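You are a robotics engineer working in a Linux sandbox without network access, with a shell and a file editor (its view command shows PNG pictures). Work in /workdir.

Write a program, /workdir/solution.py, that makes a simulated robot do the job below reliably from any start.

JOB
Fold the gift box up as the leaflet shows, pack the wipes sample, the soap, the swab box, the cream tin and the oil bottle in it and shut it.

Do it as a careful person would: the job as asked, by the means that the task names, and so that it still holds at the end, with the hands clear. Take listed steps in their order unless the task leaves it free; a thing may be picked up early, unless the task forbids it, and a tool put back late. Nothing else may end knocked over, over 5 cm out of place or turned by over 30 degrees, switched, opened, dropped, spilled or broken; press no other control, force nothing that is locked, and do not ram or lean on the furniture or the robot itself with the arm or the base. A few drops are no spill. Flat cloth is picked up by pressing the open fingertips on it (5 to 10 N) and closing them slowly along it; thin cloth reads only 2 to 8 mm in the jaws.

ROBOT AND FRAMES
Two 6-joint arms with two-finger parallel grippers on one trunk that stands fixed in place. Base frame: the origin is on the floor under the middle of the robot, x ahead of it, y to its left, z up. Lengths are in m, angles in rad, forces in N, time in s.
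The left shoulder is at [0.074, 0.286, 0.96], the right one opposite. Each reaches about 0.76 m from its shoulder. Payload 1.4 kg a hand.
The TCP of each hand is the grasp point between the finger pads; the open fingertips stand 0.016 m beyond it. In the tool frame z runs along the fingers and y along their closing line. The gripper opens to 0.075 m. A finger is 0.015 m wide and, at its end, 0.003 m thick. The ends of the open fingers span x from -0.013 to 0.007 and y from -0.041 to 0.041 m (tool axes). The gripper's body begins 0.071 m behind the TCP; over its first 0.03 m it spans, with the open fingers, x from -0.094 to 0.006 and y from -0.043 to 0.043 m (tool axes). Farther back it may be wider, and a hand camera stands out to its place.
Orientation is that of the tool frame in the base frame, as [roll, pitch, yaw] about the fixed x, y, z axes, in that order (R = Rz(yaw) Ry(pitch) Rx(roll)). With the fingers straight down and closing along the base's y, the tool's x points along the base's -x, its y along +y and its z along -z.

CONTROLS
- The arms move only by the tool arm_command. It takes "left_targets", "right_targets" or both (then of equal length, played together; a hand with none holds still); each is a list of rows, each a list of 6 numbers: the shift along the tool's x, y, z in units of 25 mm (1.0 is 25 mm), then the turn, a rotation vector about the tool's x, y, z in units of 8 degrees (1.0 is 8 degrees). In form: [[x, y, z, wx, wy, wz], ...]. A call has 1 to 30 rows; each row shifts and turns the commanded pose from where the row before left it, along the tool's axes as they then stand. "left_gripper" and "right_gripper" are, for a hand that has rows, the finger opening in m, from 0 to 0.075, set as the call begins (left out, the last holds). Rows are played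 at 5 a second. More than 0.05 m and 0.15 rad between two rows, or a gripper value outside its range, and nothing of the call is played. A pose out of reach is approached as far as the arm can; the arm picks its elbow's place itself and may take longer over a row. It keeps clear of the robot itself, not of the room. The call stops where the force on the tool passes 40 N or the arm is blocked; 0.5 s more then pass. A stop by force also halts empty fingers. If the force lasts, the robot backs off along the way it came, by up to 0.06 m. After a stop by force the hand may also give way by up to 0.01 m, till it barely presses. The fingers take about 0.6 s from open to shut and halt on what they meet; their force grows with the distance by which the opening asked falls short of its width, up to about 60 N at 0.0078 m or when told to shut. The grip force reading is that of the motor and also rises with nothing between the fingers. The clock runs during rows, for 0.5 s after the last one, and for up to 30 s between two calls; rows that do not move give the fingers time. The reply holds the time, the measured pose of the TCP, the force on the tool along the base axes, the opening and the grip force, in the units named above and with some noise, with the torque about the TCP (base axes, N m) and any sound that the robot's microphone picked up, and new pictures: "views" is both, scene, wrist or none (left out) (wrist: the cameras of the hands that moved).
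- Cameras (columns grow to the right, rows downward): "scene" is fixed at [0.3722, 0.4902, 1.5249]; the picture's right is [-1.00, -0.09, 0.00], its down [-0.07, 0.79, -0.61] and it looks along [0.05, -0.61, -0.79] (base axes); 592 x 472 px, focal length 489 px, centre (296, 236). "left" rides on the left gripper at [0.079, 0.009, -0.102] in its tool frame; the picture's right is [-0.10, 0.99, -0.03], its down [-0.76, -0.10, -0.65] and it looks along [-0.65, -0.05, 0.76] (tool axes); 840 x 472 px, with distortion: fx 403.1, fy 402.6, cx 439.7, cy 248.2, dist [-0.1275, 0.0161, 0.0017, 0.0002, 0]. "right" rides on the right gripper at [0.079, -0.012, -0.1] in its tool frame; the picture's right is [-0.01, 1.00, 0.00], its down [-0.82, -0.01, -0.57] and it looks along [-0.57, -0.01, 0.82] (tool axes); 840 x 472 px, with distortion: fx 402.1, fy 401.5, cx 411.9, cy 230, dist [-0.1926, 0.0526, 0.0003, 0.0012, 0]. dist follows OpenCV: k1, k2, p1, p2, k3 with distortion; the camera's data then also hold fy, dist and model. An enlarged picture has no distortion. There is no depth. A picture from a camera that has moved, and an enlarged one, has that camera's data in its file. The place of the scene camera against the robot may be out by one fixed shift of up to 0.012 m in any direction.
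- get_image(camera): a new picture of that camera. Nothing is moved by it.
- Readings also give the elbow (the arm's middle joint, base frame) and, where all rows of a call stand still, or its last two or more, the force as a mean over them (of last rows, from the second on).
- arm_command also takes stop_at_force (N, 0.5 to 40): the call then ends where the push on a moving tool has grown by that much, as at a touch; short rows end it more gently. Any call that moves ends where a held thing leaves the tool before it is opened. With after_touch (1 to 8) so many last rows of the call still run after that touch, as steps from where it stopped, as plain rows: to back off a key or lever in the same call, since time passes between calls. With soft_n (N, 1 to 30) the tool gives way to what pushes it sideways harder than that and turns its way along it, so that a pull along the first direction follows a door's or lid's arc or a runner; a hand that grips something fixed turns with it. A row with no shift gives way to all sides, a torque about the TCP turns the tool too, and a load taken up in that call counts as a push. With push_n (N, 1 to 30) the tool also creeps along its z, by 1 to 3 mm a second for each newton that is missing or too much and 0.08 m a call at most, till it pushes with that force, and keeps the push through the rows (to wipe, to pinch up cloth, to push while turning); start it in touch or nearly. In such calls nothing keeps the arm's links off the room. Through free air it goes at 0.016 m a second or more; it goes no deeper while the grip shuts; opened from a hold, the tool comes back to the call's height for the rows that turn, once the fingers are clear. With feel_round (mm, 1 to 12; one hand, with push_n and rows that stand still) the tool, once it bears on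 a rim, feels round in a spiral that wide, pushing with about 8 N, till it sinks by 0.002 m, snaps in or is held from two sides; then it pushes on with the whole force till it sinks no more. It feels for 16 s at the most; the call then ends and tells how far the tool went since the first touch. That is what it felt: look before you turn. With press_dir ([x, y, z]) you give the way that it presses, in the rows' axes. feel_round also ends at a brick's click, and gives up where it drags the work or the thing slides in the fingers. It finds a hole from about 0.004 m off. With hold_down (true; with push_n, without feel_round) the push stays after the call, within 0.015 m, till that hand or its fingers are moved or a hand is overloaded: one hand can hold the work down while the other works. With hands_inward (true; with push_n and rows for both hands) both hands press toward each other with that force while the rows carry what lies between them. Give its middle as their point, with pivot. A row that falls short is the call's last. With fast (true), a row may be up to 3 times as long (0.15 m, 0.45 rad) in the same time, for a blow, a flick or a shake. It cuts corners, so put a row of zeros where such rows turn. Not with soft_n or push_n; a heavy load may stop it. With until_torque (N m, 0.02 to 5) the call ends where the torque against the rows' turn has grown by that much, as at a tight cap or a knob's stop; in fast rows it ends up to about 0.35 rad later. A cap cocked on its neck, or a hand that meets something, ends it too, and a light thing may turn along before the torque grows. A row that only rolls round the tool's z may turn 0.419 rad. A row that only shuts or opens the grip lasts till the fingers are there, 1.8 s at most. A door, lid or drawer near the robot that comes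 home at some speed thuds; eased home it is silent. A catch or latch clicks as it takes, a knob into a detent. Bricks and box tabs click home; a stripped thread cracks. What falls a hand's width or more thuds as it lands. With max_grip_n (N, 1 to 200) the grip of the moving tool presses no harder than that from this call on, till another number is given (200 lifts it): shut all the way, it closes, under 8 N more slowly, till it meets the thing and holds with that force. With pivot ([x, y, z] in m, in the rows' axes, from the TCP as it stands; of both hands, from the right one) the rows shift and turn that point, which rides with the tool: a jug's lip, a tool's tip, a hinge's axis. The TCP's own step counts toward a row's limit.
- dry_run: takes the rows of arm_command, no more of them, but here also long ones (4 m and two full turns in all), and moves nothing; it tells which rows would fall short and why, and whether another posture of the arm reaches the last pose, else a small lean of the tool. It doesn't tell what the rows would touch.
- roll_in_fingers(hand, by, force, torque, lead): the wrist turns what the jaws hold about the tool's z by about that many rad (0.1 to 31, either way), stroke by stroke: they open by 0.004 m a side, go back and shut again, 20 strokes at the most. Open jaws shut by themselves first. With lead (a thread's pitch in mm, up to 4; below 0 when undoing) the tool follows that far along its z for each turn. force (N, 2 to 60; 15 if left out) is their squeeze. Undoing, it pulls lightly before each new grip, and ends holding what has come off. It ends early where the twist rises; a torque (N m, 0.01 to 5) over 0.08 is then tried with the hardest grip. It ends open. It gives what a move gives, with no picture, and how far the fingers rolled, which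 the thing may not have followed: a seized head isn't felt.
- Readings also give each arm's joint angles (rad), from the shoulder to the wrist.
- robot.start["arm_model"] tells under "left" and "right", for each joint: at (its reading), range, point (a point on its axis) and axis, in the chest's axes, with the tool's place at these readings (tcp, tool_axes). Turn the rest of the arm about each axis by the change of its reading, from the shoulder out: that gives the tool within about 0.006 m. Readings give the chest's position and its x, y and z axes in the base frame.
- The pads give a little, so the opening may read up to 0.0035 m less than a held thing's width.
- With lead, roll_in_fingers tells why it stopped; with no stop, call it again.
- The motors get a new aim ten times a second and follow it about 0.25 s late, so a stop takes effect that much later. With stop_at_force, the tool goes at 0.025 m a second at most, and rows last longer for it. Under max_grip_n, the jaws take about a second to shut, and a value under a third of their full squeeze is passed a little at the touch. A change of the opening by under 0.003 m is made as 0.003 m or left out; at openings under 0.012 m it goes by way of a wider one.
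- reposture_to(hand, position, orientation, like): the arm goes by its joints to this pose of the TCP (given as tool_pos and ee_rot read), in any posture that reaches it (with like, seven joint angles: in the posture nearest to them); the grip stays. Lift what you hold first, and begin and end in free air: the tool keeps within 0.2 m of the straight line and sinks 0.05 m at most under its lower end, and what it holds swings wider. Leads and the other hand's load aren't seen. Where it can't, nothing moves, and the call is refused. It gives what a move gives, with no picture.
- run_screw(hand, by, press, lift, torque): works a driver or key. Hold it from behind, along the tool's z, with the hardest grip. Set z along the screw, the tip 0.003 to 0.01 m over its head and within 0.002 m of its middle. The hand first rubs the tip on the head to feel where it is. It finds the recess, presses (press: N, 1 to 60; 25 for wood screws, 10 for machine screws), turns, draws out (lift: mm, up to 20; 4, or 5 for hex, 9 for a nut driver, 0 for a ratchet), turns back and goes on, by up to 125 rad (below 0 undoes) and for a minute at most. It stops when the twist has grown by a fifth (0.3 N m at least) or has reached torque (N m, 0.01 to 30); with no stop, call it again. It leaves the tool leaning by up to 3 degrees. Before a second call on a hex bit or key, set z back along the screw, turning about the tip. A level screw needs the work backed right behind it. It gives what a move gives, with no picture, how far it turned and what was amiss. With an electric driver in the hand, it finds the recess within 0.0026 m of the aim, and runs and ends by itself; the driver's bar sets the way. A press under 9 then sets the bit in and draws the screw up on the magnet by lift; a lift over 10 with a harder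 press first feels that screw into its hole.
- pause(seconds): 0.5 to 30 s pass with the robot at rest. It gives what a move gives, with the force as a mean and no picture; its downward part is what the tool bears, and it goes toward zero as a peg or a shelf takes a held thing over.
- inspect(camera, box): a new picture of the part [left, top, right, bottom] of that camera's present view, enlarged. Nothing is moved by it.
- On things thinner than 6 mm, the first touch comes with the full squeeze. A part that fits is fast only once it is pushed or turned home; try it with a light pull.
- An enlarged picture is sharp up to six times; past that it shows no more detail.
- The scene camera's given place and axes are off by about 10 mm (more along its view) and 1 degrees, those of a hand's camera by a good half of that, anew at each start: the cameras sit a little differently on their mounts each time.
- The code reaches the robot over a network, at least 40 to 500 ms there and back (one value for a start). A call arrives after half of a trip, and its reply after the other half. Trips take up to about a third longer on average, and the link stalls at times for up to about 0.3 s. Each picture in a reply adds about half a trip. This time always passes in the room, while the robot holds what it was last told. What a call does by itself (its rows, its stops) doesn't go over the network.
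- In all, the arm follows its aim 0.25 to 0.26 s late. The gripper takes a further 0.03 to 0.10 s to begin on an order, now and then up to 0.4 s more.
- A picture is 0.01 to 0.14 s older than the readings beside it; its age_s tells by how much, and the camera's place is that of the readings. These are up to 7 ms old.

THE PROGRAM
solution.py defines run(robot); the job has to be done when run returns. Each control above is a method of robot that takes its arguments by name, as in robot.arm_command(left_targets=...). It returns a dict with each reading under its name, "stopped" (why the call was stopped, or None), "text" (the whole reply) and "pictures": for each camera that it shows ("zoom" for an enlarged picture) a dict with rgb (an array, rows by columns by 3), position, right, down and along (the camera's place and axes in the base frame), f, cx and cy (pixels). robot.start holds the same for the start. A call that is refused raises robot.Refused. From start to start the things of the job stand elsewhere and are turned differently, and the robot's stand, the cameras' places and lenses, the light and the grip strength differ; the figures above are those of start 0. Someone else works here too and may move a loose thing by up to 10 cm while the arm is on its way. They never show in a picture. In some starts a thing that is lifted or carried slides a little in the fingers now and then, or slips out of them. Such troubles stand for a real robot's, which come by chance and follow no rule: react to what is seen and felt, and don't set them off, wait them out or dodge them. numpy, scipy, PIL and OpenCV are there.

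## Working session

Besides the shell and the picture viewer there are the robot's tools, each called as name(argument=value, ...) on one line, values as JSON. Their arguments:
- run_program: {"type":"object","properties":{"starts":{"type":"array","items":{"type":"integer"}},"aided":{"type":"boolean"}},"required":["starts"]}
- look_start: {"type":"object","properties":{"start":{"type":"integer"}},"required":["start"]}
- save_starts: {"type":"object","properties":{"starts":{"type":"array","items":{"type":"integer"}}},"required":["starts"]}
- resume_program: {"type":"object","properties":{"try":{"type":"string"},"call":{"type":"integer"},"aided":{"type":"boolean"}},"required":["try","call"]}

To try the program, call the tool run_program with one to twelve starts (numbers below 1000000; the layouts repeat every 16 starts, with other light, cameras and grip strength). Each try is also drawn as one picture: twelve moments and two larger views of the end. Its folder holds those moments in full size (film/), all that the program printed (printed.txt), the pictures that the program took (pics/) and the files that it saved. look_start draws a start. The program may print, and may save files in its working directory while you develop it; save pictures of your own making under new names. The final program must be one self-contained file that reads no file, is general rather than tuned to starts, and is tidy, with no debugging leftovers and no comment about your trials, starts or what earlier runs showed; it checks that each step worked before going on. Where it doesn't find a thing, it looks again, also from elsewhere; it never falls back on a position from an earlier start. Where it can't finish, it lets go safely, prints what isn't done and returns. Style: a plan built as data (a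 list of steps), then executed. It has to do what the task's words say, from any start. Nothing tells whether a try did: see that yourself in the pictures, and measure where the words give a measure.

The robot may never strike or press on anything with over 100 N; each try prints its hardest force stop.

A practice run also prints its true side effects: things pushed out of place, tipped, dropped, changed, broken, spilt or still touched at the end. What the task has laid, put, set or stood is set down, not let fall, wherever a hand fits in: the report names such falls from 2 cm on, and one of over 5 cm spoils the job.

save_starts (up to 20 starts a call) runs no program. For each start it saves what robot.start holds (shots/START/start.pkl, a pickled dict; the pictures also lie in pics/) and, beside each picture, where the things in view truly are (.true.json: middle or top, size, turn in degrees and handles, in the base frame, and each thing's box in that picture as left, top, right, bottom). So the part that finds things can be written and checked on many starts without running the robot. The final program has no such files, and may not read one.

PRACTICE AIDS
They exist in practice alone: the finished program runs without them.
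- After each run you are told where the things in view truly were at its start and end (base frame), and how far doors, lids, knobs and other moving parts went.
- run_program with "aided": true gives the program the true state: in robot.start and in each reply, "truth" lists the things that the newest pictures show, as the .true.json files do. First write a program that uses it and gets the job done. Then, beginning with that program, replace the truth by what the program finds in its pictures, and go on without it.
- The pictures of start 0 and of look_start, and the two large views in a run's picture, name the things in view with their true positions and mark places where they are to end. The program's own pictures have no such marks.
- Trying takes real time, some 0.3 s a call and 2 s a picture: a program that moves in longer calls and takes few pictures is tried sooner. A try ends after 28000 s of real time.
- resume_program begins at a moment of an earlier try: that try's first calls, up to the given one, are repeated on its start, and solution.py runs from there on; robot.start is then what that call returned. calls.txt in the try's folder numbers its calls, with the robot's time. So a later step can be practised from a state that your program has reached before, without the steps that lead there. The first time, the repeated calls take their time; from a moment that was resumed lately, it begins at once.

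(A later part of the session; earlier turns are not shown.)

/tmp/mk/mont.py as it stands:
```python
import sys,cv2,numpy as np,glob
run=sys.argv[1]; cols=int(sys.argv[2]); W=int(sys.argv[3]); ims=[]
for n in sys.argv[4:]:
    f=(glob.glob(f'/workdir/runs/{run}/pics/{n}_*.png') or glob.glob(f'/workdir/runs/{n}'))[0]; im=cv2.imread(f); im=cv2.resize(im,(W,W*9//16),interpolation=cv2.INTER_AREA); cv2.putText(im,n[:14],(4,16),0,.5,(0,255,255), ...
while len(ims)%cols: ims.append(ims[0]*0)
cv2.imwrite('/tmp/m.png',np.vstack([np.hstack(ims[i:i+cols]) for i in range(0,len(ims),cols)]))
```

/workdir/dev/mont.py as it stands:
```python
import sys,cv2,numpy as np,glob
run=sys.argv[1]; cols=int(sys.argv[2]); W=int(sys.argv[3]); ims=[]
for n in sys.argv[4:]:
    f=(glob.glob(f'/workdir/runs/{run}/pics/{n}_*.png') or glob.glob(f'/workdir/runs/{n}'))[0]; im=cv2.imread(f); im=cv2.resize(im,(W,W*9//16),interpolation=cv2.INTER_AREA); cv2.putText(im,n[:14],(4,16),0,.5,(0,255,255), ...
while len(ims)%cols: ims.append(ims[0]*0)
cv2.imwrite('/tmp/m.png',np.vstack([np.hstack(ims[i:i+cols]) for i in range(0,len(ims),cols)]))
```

View /tmp/m.png

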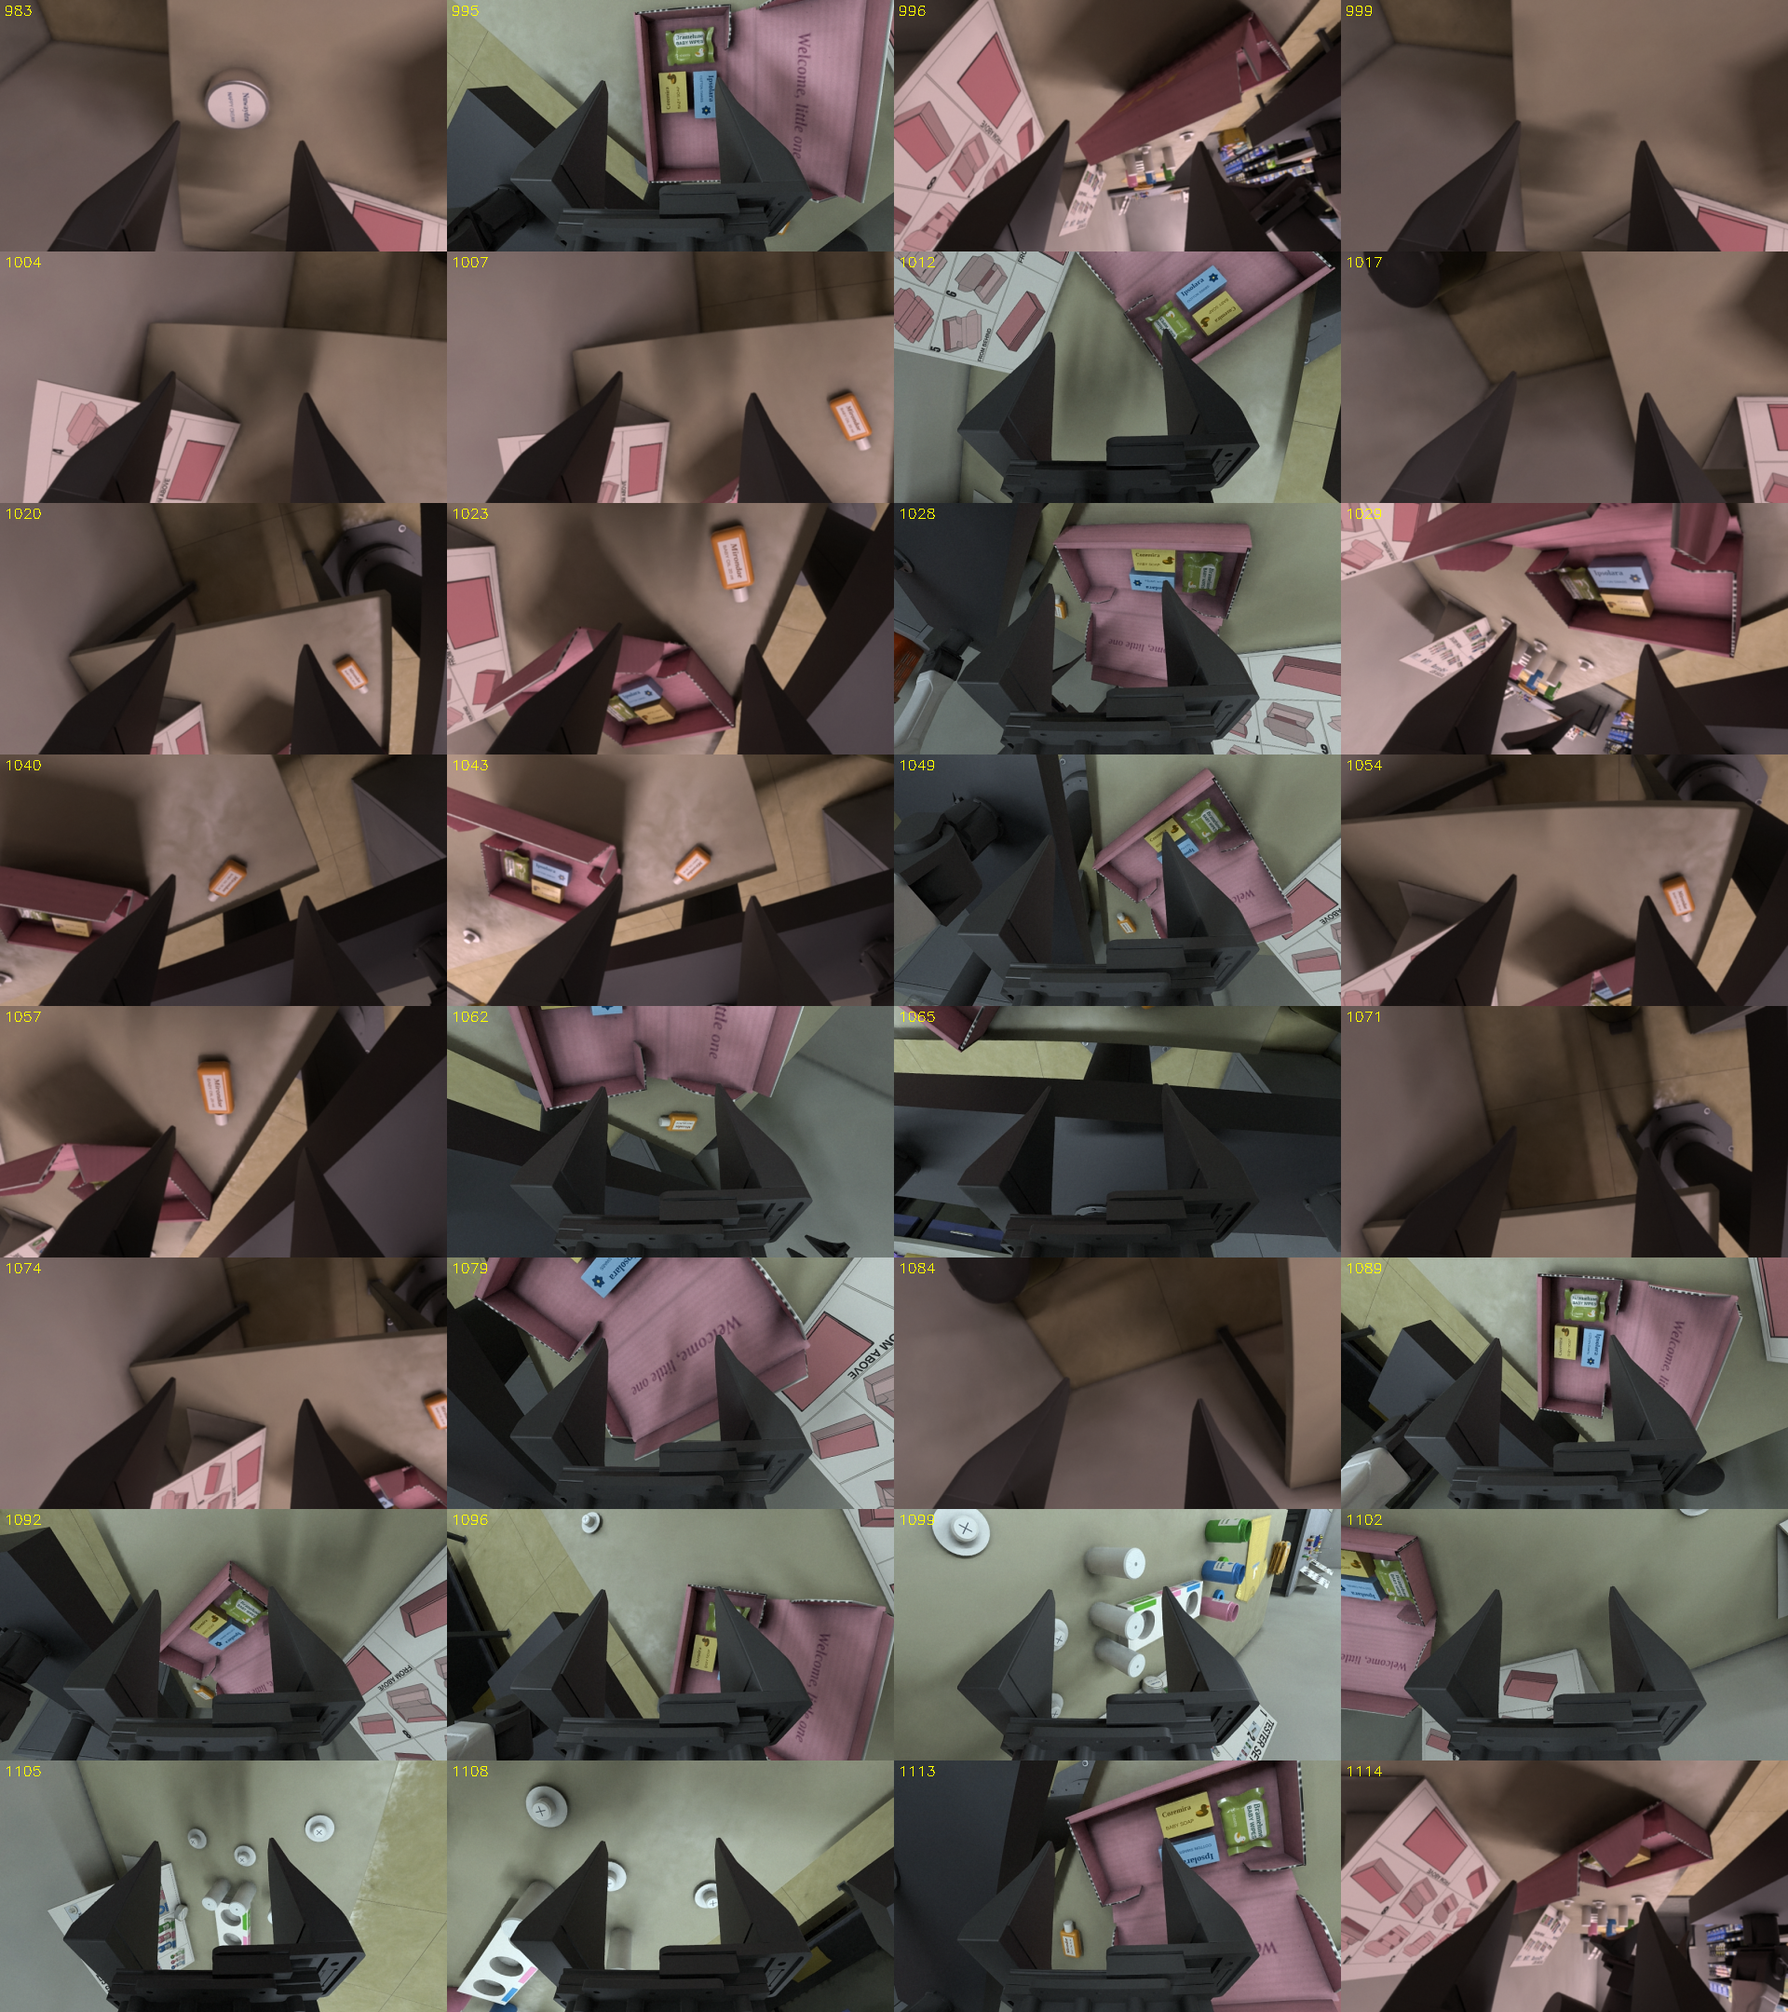

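```bash
cd /workdir; ls runs/133_start183/pics | grep png | sort -n | awk -F_ '$1>=980{printf "%s ", $1}'; echo; grep -n "def flap_stages" -A75 src/f_ops.py; cat dev/probe.py; cat dev/again.py; cat dev/shutgeo.py
python - <<'E'
import cv2,numpy as np
d='/workdir/runs/133_start181/pics/'
ims=[cv2.imread(d+f) for f in ('1054_right.png','1074_right.png','1065_left.png','1004_right.png')]
ims=[np.uint8(255*(im/255.)**.6) for im in ims]
cv2.imwrite('/tmp/a.png',np.vstack([np.hstack(ims[:2]),np.hstack(ims[2:])]))
E
```

```text
981 982 987 1019 1020 1023 1055 1056 1061 1062 1065 1101 1102 1107 1108 1111 1144 1145 1150 1151 1155 1188 1189 1192 1226 1227 1235 1236 1239 1272 1273 1278 1311 1312 1317 1318 1323 1358 1359 1364 1365 1370 1405 1406 
263:def flap_stages(angles):
264-    """The angles of lid and flap while the flap is pushed in. The lid starts so low that even a straight flap points downward."""
265-    low = float(np.clip(104 - angles['flap'], LID_AJAR, 80))
266-    stages = (low, 0), (low, 135 - low), (LID_AJAR, 80), (LID_AJAR, 96), (LID_AJAR, FLAP_TUCKED)
267-    return [(lid, max(flap, min(angles['flap'], 80))) for lid, flap in stages]
268-
269-
270-def flap_push(angles, flap):
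271-    return float(np.clip((flap - angles['flap']) / 8, 0, 4.2))
272-
273-
274-def shut_lid(angles, hand, spin, tilt):
275-    """One finger pushes the lid over; the other gets behind the back wall and backs the box while the flap is tucked."""
276-    def key(wall, lid, moment=0, lean=45, backing=0, rise=0):
277-        face = crease('lid', {**FLAT, 'back wall': wall}) @ ry(-lid)
278-        tip = carry(face, [[66, 0, -HALF_BOARD - rise]])[0]
279-        return Key(at(*tip) @ leaning(90, lean, 0) @ at(38.5) @ rz(spin) @ rx(-tilt), face[:3, 2] * moment / 66 - [0, backing, 0], point=tip)
280-
281-    def backed(lid, flap):
282-        push, marks = flap_push(angles, flap), (LID_AJAR, 71, 81)
283-        moment = np.interp(lid, marks, (spring + 20 * push, spring + 30 + 5 * push, 320))
284-        return key(90, lid, moment, np.interp(lid, marks, (38, 33, 27)), (200 - spring) / 45 + .6 * push)
285-
286-    start, spring = angles['back wall'], np.interp(angles['lid'], (20, 50), (200, 120))
287-    entry = key(start - 14, angles['lid'])
288-    low, _, raised, *arc = (backed(*stage) for stage in flap_stages(angles))
289-    move = partial(Move, hand, at(), stride=8)
290-    return [
291-        arrive(hand, at(), at(0, 70, 50) @ entry.pose, 75),
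292-        move([entry] + [key(start + (90 - start) * share, angles['lid'] + 6 * share, 110 * share) for share in (0, .33, .67, 1)]
293-             + [key(90, lid, moment, backing=.7) for lid, moment in ((20, 300), (35, 270), (50, 240)) if lid > angles['lid'] + 10]
294-             + [backed(LID_AJAR, 0)]),
295-        move([low], exactly=True),
296-        move([raised]),
297-        move(arc, exactly=True),
298-        move([backed(71, FLAP_TUCKED), backed(81, FLAP_TUCKED)], stride=5, wait=.6, exactly=True),
299-        move([key(90, 83, 400, 26)]),
300-        move([key(90, 90, 450, 18), key(90, 90, 900, 15)], wait=20),
301-        move([key(90, 90, 200, 15), key(90, 90, 0, 12, rise=10), key(90, 90, 0, 12, rise=80)], stride=20)]
302-
303-
304-def tuck_flap(angles, hand, spin, veer):
305-    """Steadies the front wall while the lid comes over, then pushes the flap in and leads it down inside that wall like a shoehorn.
306-
307-    It pushes on the flap's edge: a push on its face would bear the lid down before the flap is bent.
308-    """
309-    def key(y, z, lean, push):
310-        return Key(at(0, y, z) @ rx(lean) @ ry(veer / 2) @ rz(spin), (0, push, 0))
311-
312-    def at_edge(lid, flap):
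313-        _, y, z = carry(crease('flap', {**FLAT, 'back wall': 90, 'lid': lid}) @ ry(-flap), [[breadth('flap'), 0, -HALF_BOARD]])[0]
314-        lean = np.interp(flap, (80, FLAP_TUCKED), (4, 15))
315-        return key(y - 5 + lean / 3, z - 22 + lean / 2, lean, flap_push(angles, flap))
316-
317-    touch, bent, raised, *arc = (at_edge(*stage) for stage in flap_stages(angles))
318-    move = partial(Move, hand, at(), stride=8)
319-    return [
320-        *hold_down(hand, (0, -49, 52), leaning(veer - 90, 50, 90), 13),
321-        move([Key(at(y=-22) @ touch.pose)], stride=20, swing=8, exactly=True),
322-        move([touch, bent]),
323-        move([raised]),
324-        move(arc, exactly=True),
325-        move([key(-46, 48, 22, 4), key(-49, 46, 27, 3)], stride=5, exactly=True),
326-        move([key(-59, 60, 30, 0), key(-105, 115, 30, 0)], stride=20)]
327-
328-
329-def latched(job):
330-    return job.driver.clicks > 1
331-
332-
333-def seat_tabs(hand, spin, tilt):
334-    """Presses on the inner edge of the front wall's top, and again beside that if the tabs have not clicked home."""
335-    def key(rise, force=0, along=0):
336-        return Key(at(-6.5, along, 48 + rise) @ rx(-tilt) @ rz(spin), (-.12 * force, 0, -force))
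337-
338-    move = partial(Move, hand, crease('front wall'), stride=10)
import sys; sys.path.insert(0,'/workdir/dev')
from again import *
def run(robot):
    name=open('/workdir/dev/todo.txt').read().split()[0]
    w=rebuilt(name); t=Tap(robot,0)
    b=next(x for f in glob.glob(f"/workdir/shots/{name.split('start')[1]}/pics/*.true.json") for x in (lambda j:j if isinstance(j,list) else j['things'])(json.load(open(f))) if x['name']=='gift box')
    w.fix=at(*w.place[:2])@inv(at(b['centre'][0]*1000,b['centre'][1]*1000))
    for c in ('scene','left','right'): t.get_image(camera=c); r=robot.start
    T=t.truth; P('S',r['clock'],tr(T)); B=at(z=w.table)@w.fix@true_place(T)
    for h in HANDS:
        H=inv(B)@w.arms[h].true_pose(read_pose(r,h)); P('S',h,I(H[:3,3]),'z',I(H[:3,2]*10),'y',I(H[:3,1]*10),'F',I(-B[:3,:3].T@r[h+'_ft_force']),'q',I(joints_for(h,read_pose(r,h))))
    u=View(pickle.load(open(f"/workdir/shots/{name.split('start')[1]}/start.pkl",'rb'))['pictures']['scene']).project(carry(B,[[0,0,50]]))[0]
    with suppress(Exception): t.inspect(camera='scene',box=[int(u[0]-110),int(u[1]-90),int(u[0]+110),int(u[1]+80)])
import sys; sys.path.insert(0,'/workdir/dev')
from rebuild import *
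def taken_up(robot,run,n,cls=Dev):
    w=rebuilt(run); w.__class__=cls; t=Tap(robot,n); t.start=t.pause(seconds=.5); w.driver=Driver(t); w.driver.stay(HANDS); w.views=w.sightings=[]; w._last={}
    w.scene0=View(pickle.load(open(f"/workdir/shots/{run.split('start')[1]}/start.pkl",'rb'))['pictures']['scene'])
    b=next(x for f in glob.glob(f"/workdir/shots/{run.split('start')[1]}/pics/*.true.json") for x in (lambda j:j if isinstance(j,list) else j['things'])(json.load(open(f))) if x['name']=='gift box')
    w.fix=at(*w.place[:2])@rz(w.place[2])@inv(at(b['centre'][0]*1000,b['centre'][1]*1000)@rz(w.place[2]))
    return w
def packed(w):
    w.gifts={n:place_of(w.box@at(*g.slot[:2])@rz(g.slot[2])) for n,g in GIFTS.items()}; w.driver.clicks=2
good=sol.tuck_flap
def bad(*a):
    m=good(*a)
    return m[:3]+[replace(x,frame=at(0,-65,30),exactly=False) for x in m[3:]]
class D(Dev):
    spoil=dy=0
    def confirm_box(s,hand):
        super().confirm_box(hand); s.move_box(s.place+np.r_[s.box[:2,1]*s.dy,0])
    def close_in(s,moves,frame):
        if not s.spoil: super().close_in(moves,frame)
    def attempt(s,step):
        sol.tuck_flap=bad if s.spoil else good; super().attempt(step); s.spoil=max(0,s.spoil-int(s.angles['lid']>20))
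def run(robot):
    L=open('/workdir/dev/todo.txt').read().split('\n'); open('/workdir/dev/todo.txt','w').write('\n'.join(L[1:]))
    spoil,dy,dz,tries=map(int,L[0].split()); P('#',L[0])
    w=taken_up(robot,'115_start168',947,D); w.place,w.angles=pickle.load(open('/tmp/s168.pkl','rb')); packed(w); w.sides=HANDS
    w.driver.robot.get_image(camera='scene'); save(w); w.spoil,w.dy=spoil,dy; w.table+=dz
    steps=[s for s in plan_of(w) if s.part=='lid']
    for _ in range(tries):
        step=pending(w,steps)
        if step: w.attempt(step)
"""shutgeo.py RUN...: flap tip and fingers in the true box frame during closings"""
import sys,re; sys.path.insert(0,'/workdir/dev')
from harness import *
def geo(run,every=True):
    L=open(f'/workdir/runs/{run}/out.txt').read().split('\n'); w=ck(run,None,Dev); T=dict(w.truth0); spans=[]
    for i,l in enumerate(L):
        if l.startswith('S') and 'lid shut' in l:
            j=max(k for k in range(i) if L[k].startswith('  way')); st={int(m[1]):(int(m[2]),m[3]) for m in (re.match(r' +(\d+) (\d+) ([lr]) ',x) for x in L[j:i][::-1]) if m}
            if len(st)>5: spans.append((st,l))
    for e in load(run):
        for t in e['r'].get('truth') or []: T[t['name']]=dict(t,_n=e['n'])
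        for st,l in spans:
            ns=sorted(st)
            if ns[1]<=e['n']<=ns[-2] and (e['n'] in st or every and e['n']<ns[-3]):
                A={a:T[v]['now'] if v in T else 89 for a,v in TRUE.items()}; B=at(z=w.table)@w.fix@true_place(T); hf=dict(l='left',r='right')[st[ns[0]][1]]; hl=OTHER[hf]
                Hf,Hl=(inv(B)@w.arms[h].true_pose(read_pose(e['r'],h)) for h in (hf,hl))
                face=crease('flap',A)@ry(-A['flap']); tip=carry(face,[[breadth('flap',A),0,-HALF_BOARD]])[0]
                c=carry(inv(face)@Hf,SHUT_FINGERS); t0=carry(inv(face)@Hf,[[0,0,0]])[0]; cc=c[(c[:,0]>0)&(c[:,0]<breadth('flap',A))]; touch=cc[cc[:,2].argmax()] if len(cc) else np.zeros(3)+99
                tips=carry(Hl,[[-38.5,0,0],[38.5,0,0]]); tips=tips[np.argsort(tips[:,1])]; q=carry(inv(crease('lid',A)@ry(-A['lid'])),tips[:1])[0]; qb=carry(inv(crease('back wall',A)@ry(-A['back wall'])),tips[1:])[0]
                yield f"{e['n']} {st.get(e['n'],' ')[0]} bw{A['back wall']:.0f} lid{A['lid']:.0f} flap{A['flap']:.0f} tip{I(tip[1:])} | {hf[0]}{I(Hf[1:3,3])} r{t0[0]:.0f} touch r{touch[0]:.0f} pen{touch[2]+1.5:.1f} | lidfinger r{q[0]:.0f} pen{q[2]+1.5:.1f} back r{qb[0]:.0f} pen{qb[2]+1.5:.1f}"+(' '+l if e['n']==ns[-2] else '')
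if __name__=='__main__':
    for run in sys.argv[1:]: print(run,*geo(run),sep='\n')
```

View /tmp/a.png

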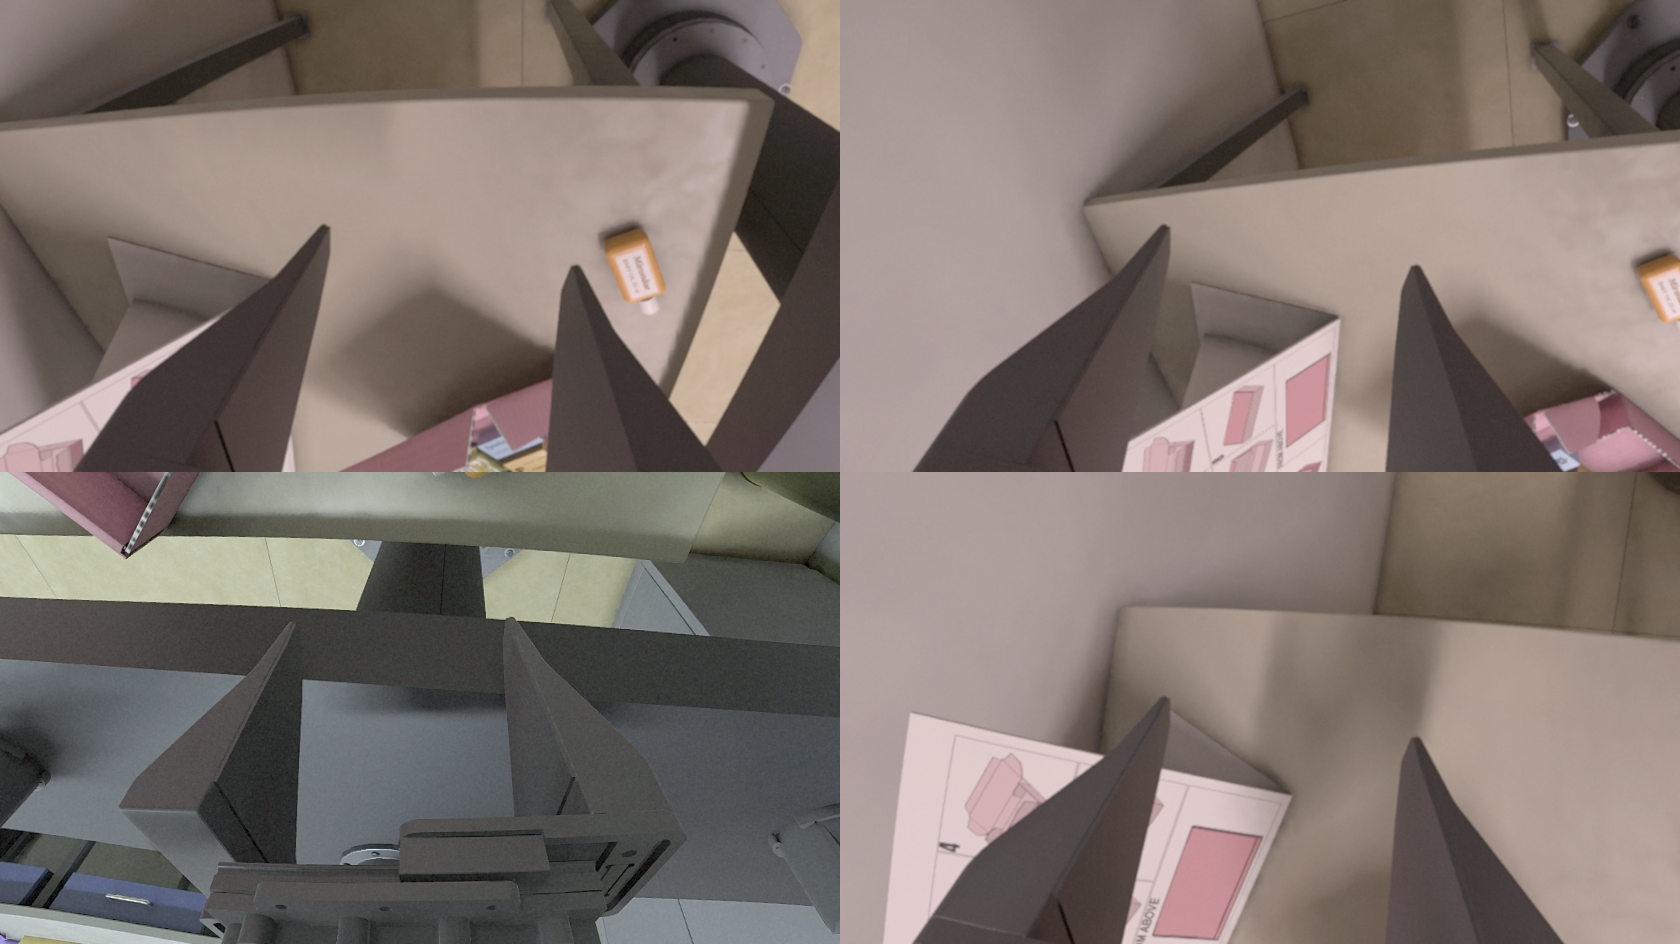

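```bash
cd /workdir && python dev/mont.py 133_start183 5 384 981 982 1019 1020 1055 1056 1101 1102 1144 1145 1188 1189 1226 1227 1272 1273 1311 1312 1358 1359; python - <<'E'
import cv2,numpy as np
d='/workdir/runs/133_start181/film/'
ims=[cv2.imread(d+f) for f in ('10_2115s.png','11_2561s.png')]
print(ims[0].shape)
cv2.imwrite('/tmp/a.png',cv2.resize(np.hstack(ims),None,fx=1.5,fy=1.5,interpolation=cv2.INTER_CUBIC))
E
cp dev/probe.py solution.py; echo 128_start185 > dev/todo.txt; cat runs/13[0-2]_start185/out.txt | cut -c1-400; grep -n "LID_AJAR\b.*=" src/*.py | head -2; sed -n 1,75p src/c_box.py
```

```text
(400, 640, 3)
S 2123.5 box [357  63 746] -11 fw=90 wt=88 iw=91 bw=91 lid=58 flap=62 ls=89 lfe=90 lbe=93 rs=90 rfe=90 rbe=93 rw=96
S left [2,38,57] z [0,6,8] y [-10,0,0] F [-2,-3,-3] q [-16,36,15,34,-37,-7]
S right [7,-49,49] z [4,-6,7] y [-3,6,8] F [0,1,-14] q [24,45,17,21,50,98]
S 2141.6 box [357  64 746] -8 fw=89 wt=88 iw=91 bw=91 lid=58 flap=109 ls=89 lbe=93 lw=95 rs=90 rbe=93 rw=96
S left [4,37,57] z [1,6,8] y [-10,0,0] F [1,-4,-5] q [-15,38,12,38,-37,-6]
S right [7,-44,54] z [2,-3,9] y [-10,0,2] F [-3,3,2] q [35,48,-10,49,21,46]
src/f_ops.py:260:LID_AJAR, FLAP_TUCKED = 61, 112
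# ---------------------------------------------------------------- the box
# The box's frame lies on the table under the middle of its floor, with x to the box's right and y
# toward the lid. A panel's outline is given as it lies in the flat blank.

HALF_BOARD = 1.5


@dataclass
class Panel:
    parent: str
    hinge: tuple
    heading: float
    outline: np.ndarray


def mirrored(half):
    return np.array(half + [(-x, y) for x, y in reversed(half)], float)


def make_panels():
    panels = {
        'floor': Panel(None, (0, 0), 0, mirrored([(121.5, -64), (121.5, 64)])),
        'front wall': Panel('floor', (0, -64), -90, mirrored([(123, -109.1), (123, -64)])),
        'wall top': Panel('front wall', (0, -109.1), -90, mirrored([(118.5, -115.9), (118.8, -109.1)])),
        'inner wall': Panel('wall top', (0, -115.9), -90, mirrored([(115.9, -157.6), (118.5, -115.9)])),
        'back wall': Panel('floor', (0, 64), 90, mirrored([(121.6, 64), (121.6, 109.2)])),
        'lid': Panel('back wall', (0, 109.2), 90, mirrored([(117.8, 109.2), (117.8, 227.2)])),
        'flap': Panel('lid', (0, 227.2), 90, mirrored([(112.4, 227.2), (100.7, 263.2)])),
    }
    for side, sign in (('left', -1), ('right', 1)):
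        for name, parent, (x, y), heading, outline in (
                ('side', 'floor', (121.5, 0), 90 - 90 * sign,
                 [(121.5, -60.7), (166.6, -60.7), (166.6, 60.7), (121.5, 60.7)]),
                ('front ear', side + ' side', (144.8, -60.7), -90,
                 [(124.9, -60.7), (124.9, -118.3), (154.7, -118.3), (164.7, -98.3), (164.7, -60.7)]),
                ('back ear', side + ' side', (144.8, 60.7), 90,
                 [(124.9, 60.7), (164.8, 60.7), (164.8, 92.4), (155.2, 112.3), (124.9, 112.3)]),
                ('wing', 'lid', (117, 181), 90 - 90 * sign,
                 [(117.8, 114.9), (124.9, 116.5), (132.1, 121.4), (142.7, 133.7), (154.1, 156), (154.1, 205.8),
                  (117.8, 220.2)])):
            panels[f'{side} {name}'] = Panel(parent, (sign * x, y), heading, (np.array(outline) * [sign, 1])[::sign])
    return panels


PANELS = make_panels()
FLAT = {name: 0. for name in PANELS if name != 'floor'}
BLANK = mirrored([
    (49.5, -157.6), (51.4, -160.4), (82.8, -160.4), (84.4, -157.6), (115.9, -157.6), (118.5, -118.3), (154.7, -118.3),
    (164.7, -98.3), (164.7, -60.7), (166.6, -60.7), (166.6, 60.7), (164.8, 60.7), (164.8, 92.4), (155.2, 112.3),
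    (118, 112.3), (117.8, 114.9), (124.9, 116.5), (132.1, 121.4), (142.7, 133.7), (154.1, 156), (154.1, 205.8),
    (117.8, 220.2), (117.8, 227.2), (112.4, 227.2), (100.7, 263.2)])
FLAT_CREASE = {name: at(*panel.hinge) @ rz(panel.heading) for name, panel in PANELS.items()}
FROM_CREASE = {name: inv(pose) for name, pose in FLAT_CREASE.items()}


def panel_frames(angles):
    """For each panel, the pose that takes its flat outline to the middle of the folded board."""
    frames = {'floor': at(z=HALF_BOARD)}
    for name in FLAT:
        frames[name] = frames[PANELS[name].parent] @ FLAT_CREASE[name] @ ry(-angles[name]) @ FROM_CREASE[name]
    return frames


def crease(name, angles=FLAT):
    """The frame on the middle of a panel's crease: x out along its parent, z to the inside.

    The panel folds by ry(-angle), and a hand leans outward by ry(lean).
    """
    return panel_frames(angles)[PANELS[name].parent] @ FLAT_CREASE[name]


def along_edges(outline, spacing, margin):
    """Points on an outline, and its outward normals there."""
    points, normals = [], []
    for start, end in zip(outline, np.roll(outline, -1, 0)):
```

View /tmp/m.png

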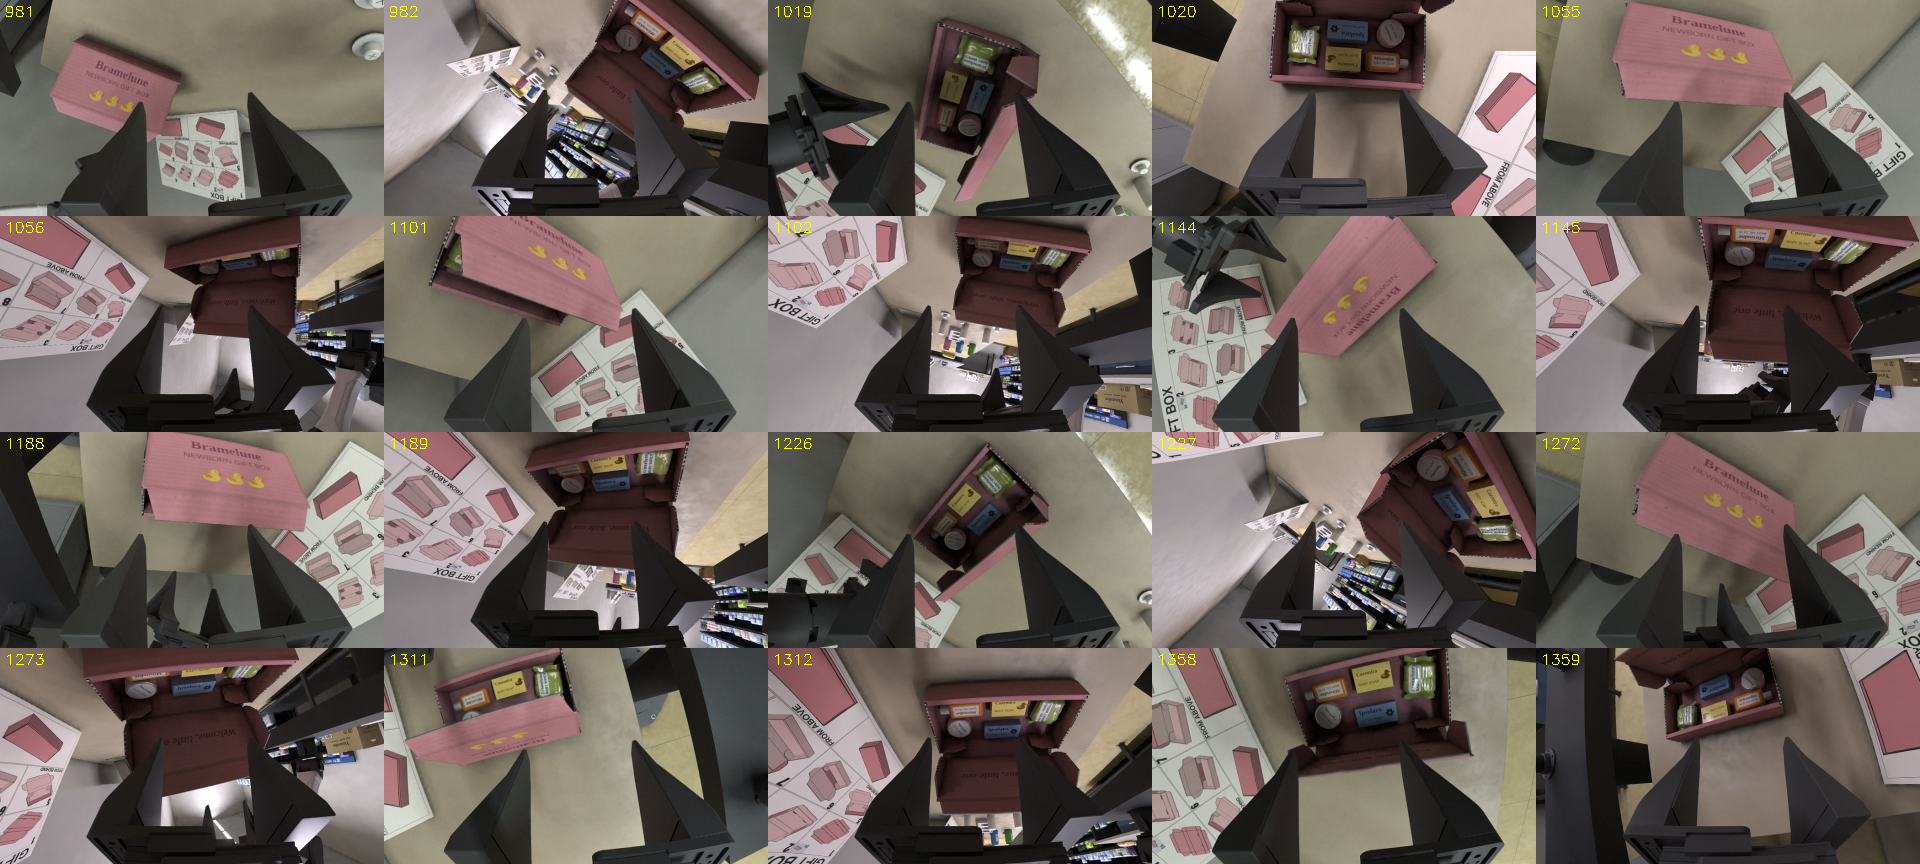

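View /tmp/a.png

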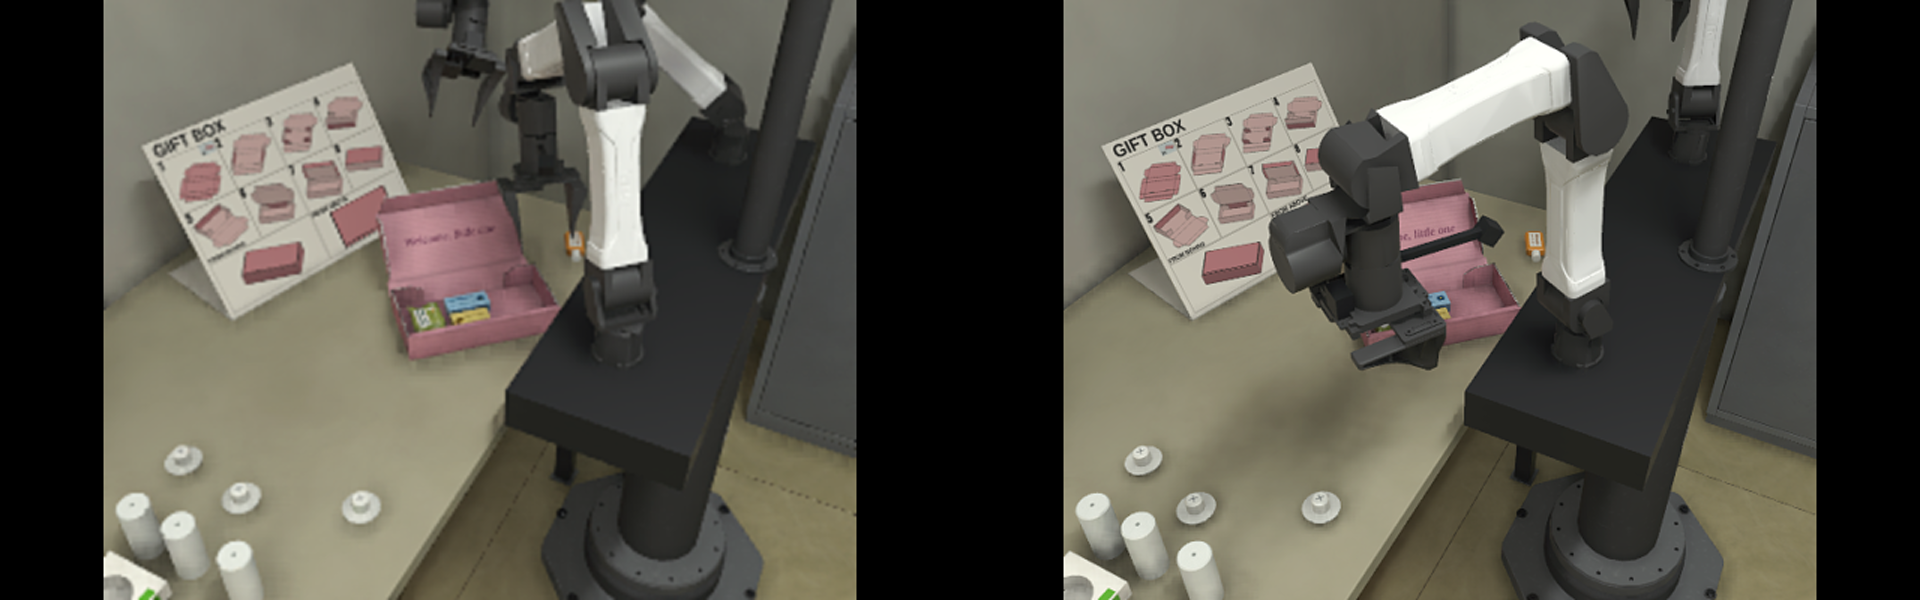

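save_starts(starts=[183])

```text
shots/183: start.pkl, pics/000_scene.true.json, pics/000_right.true.json, pics/000_left.true.json
```

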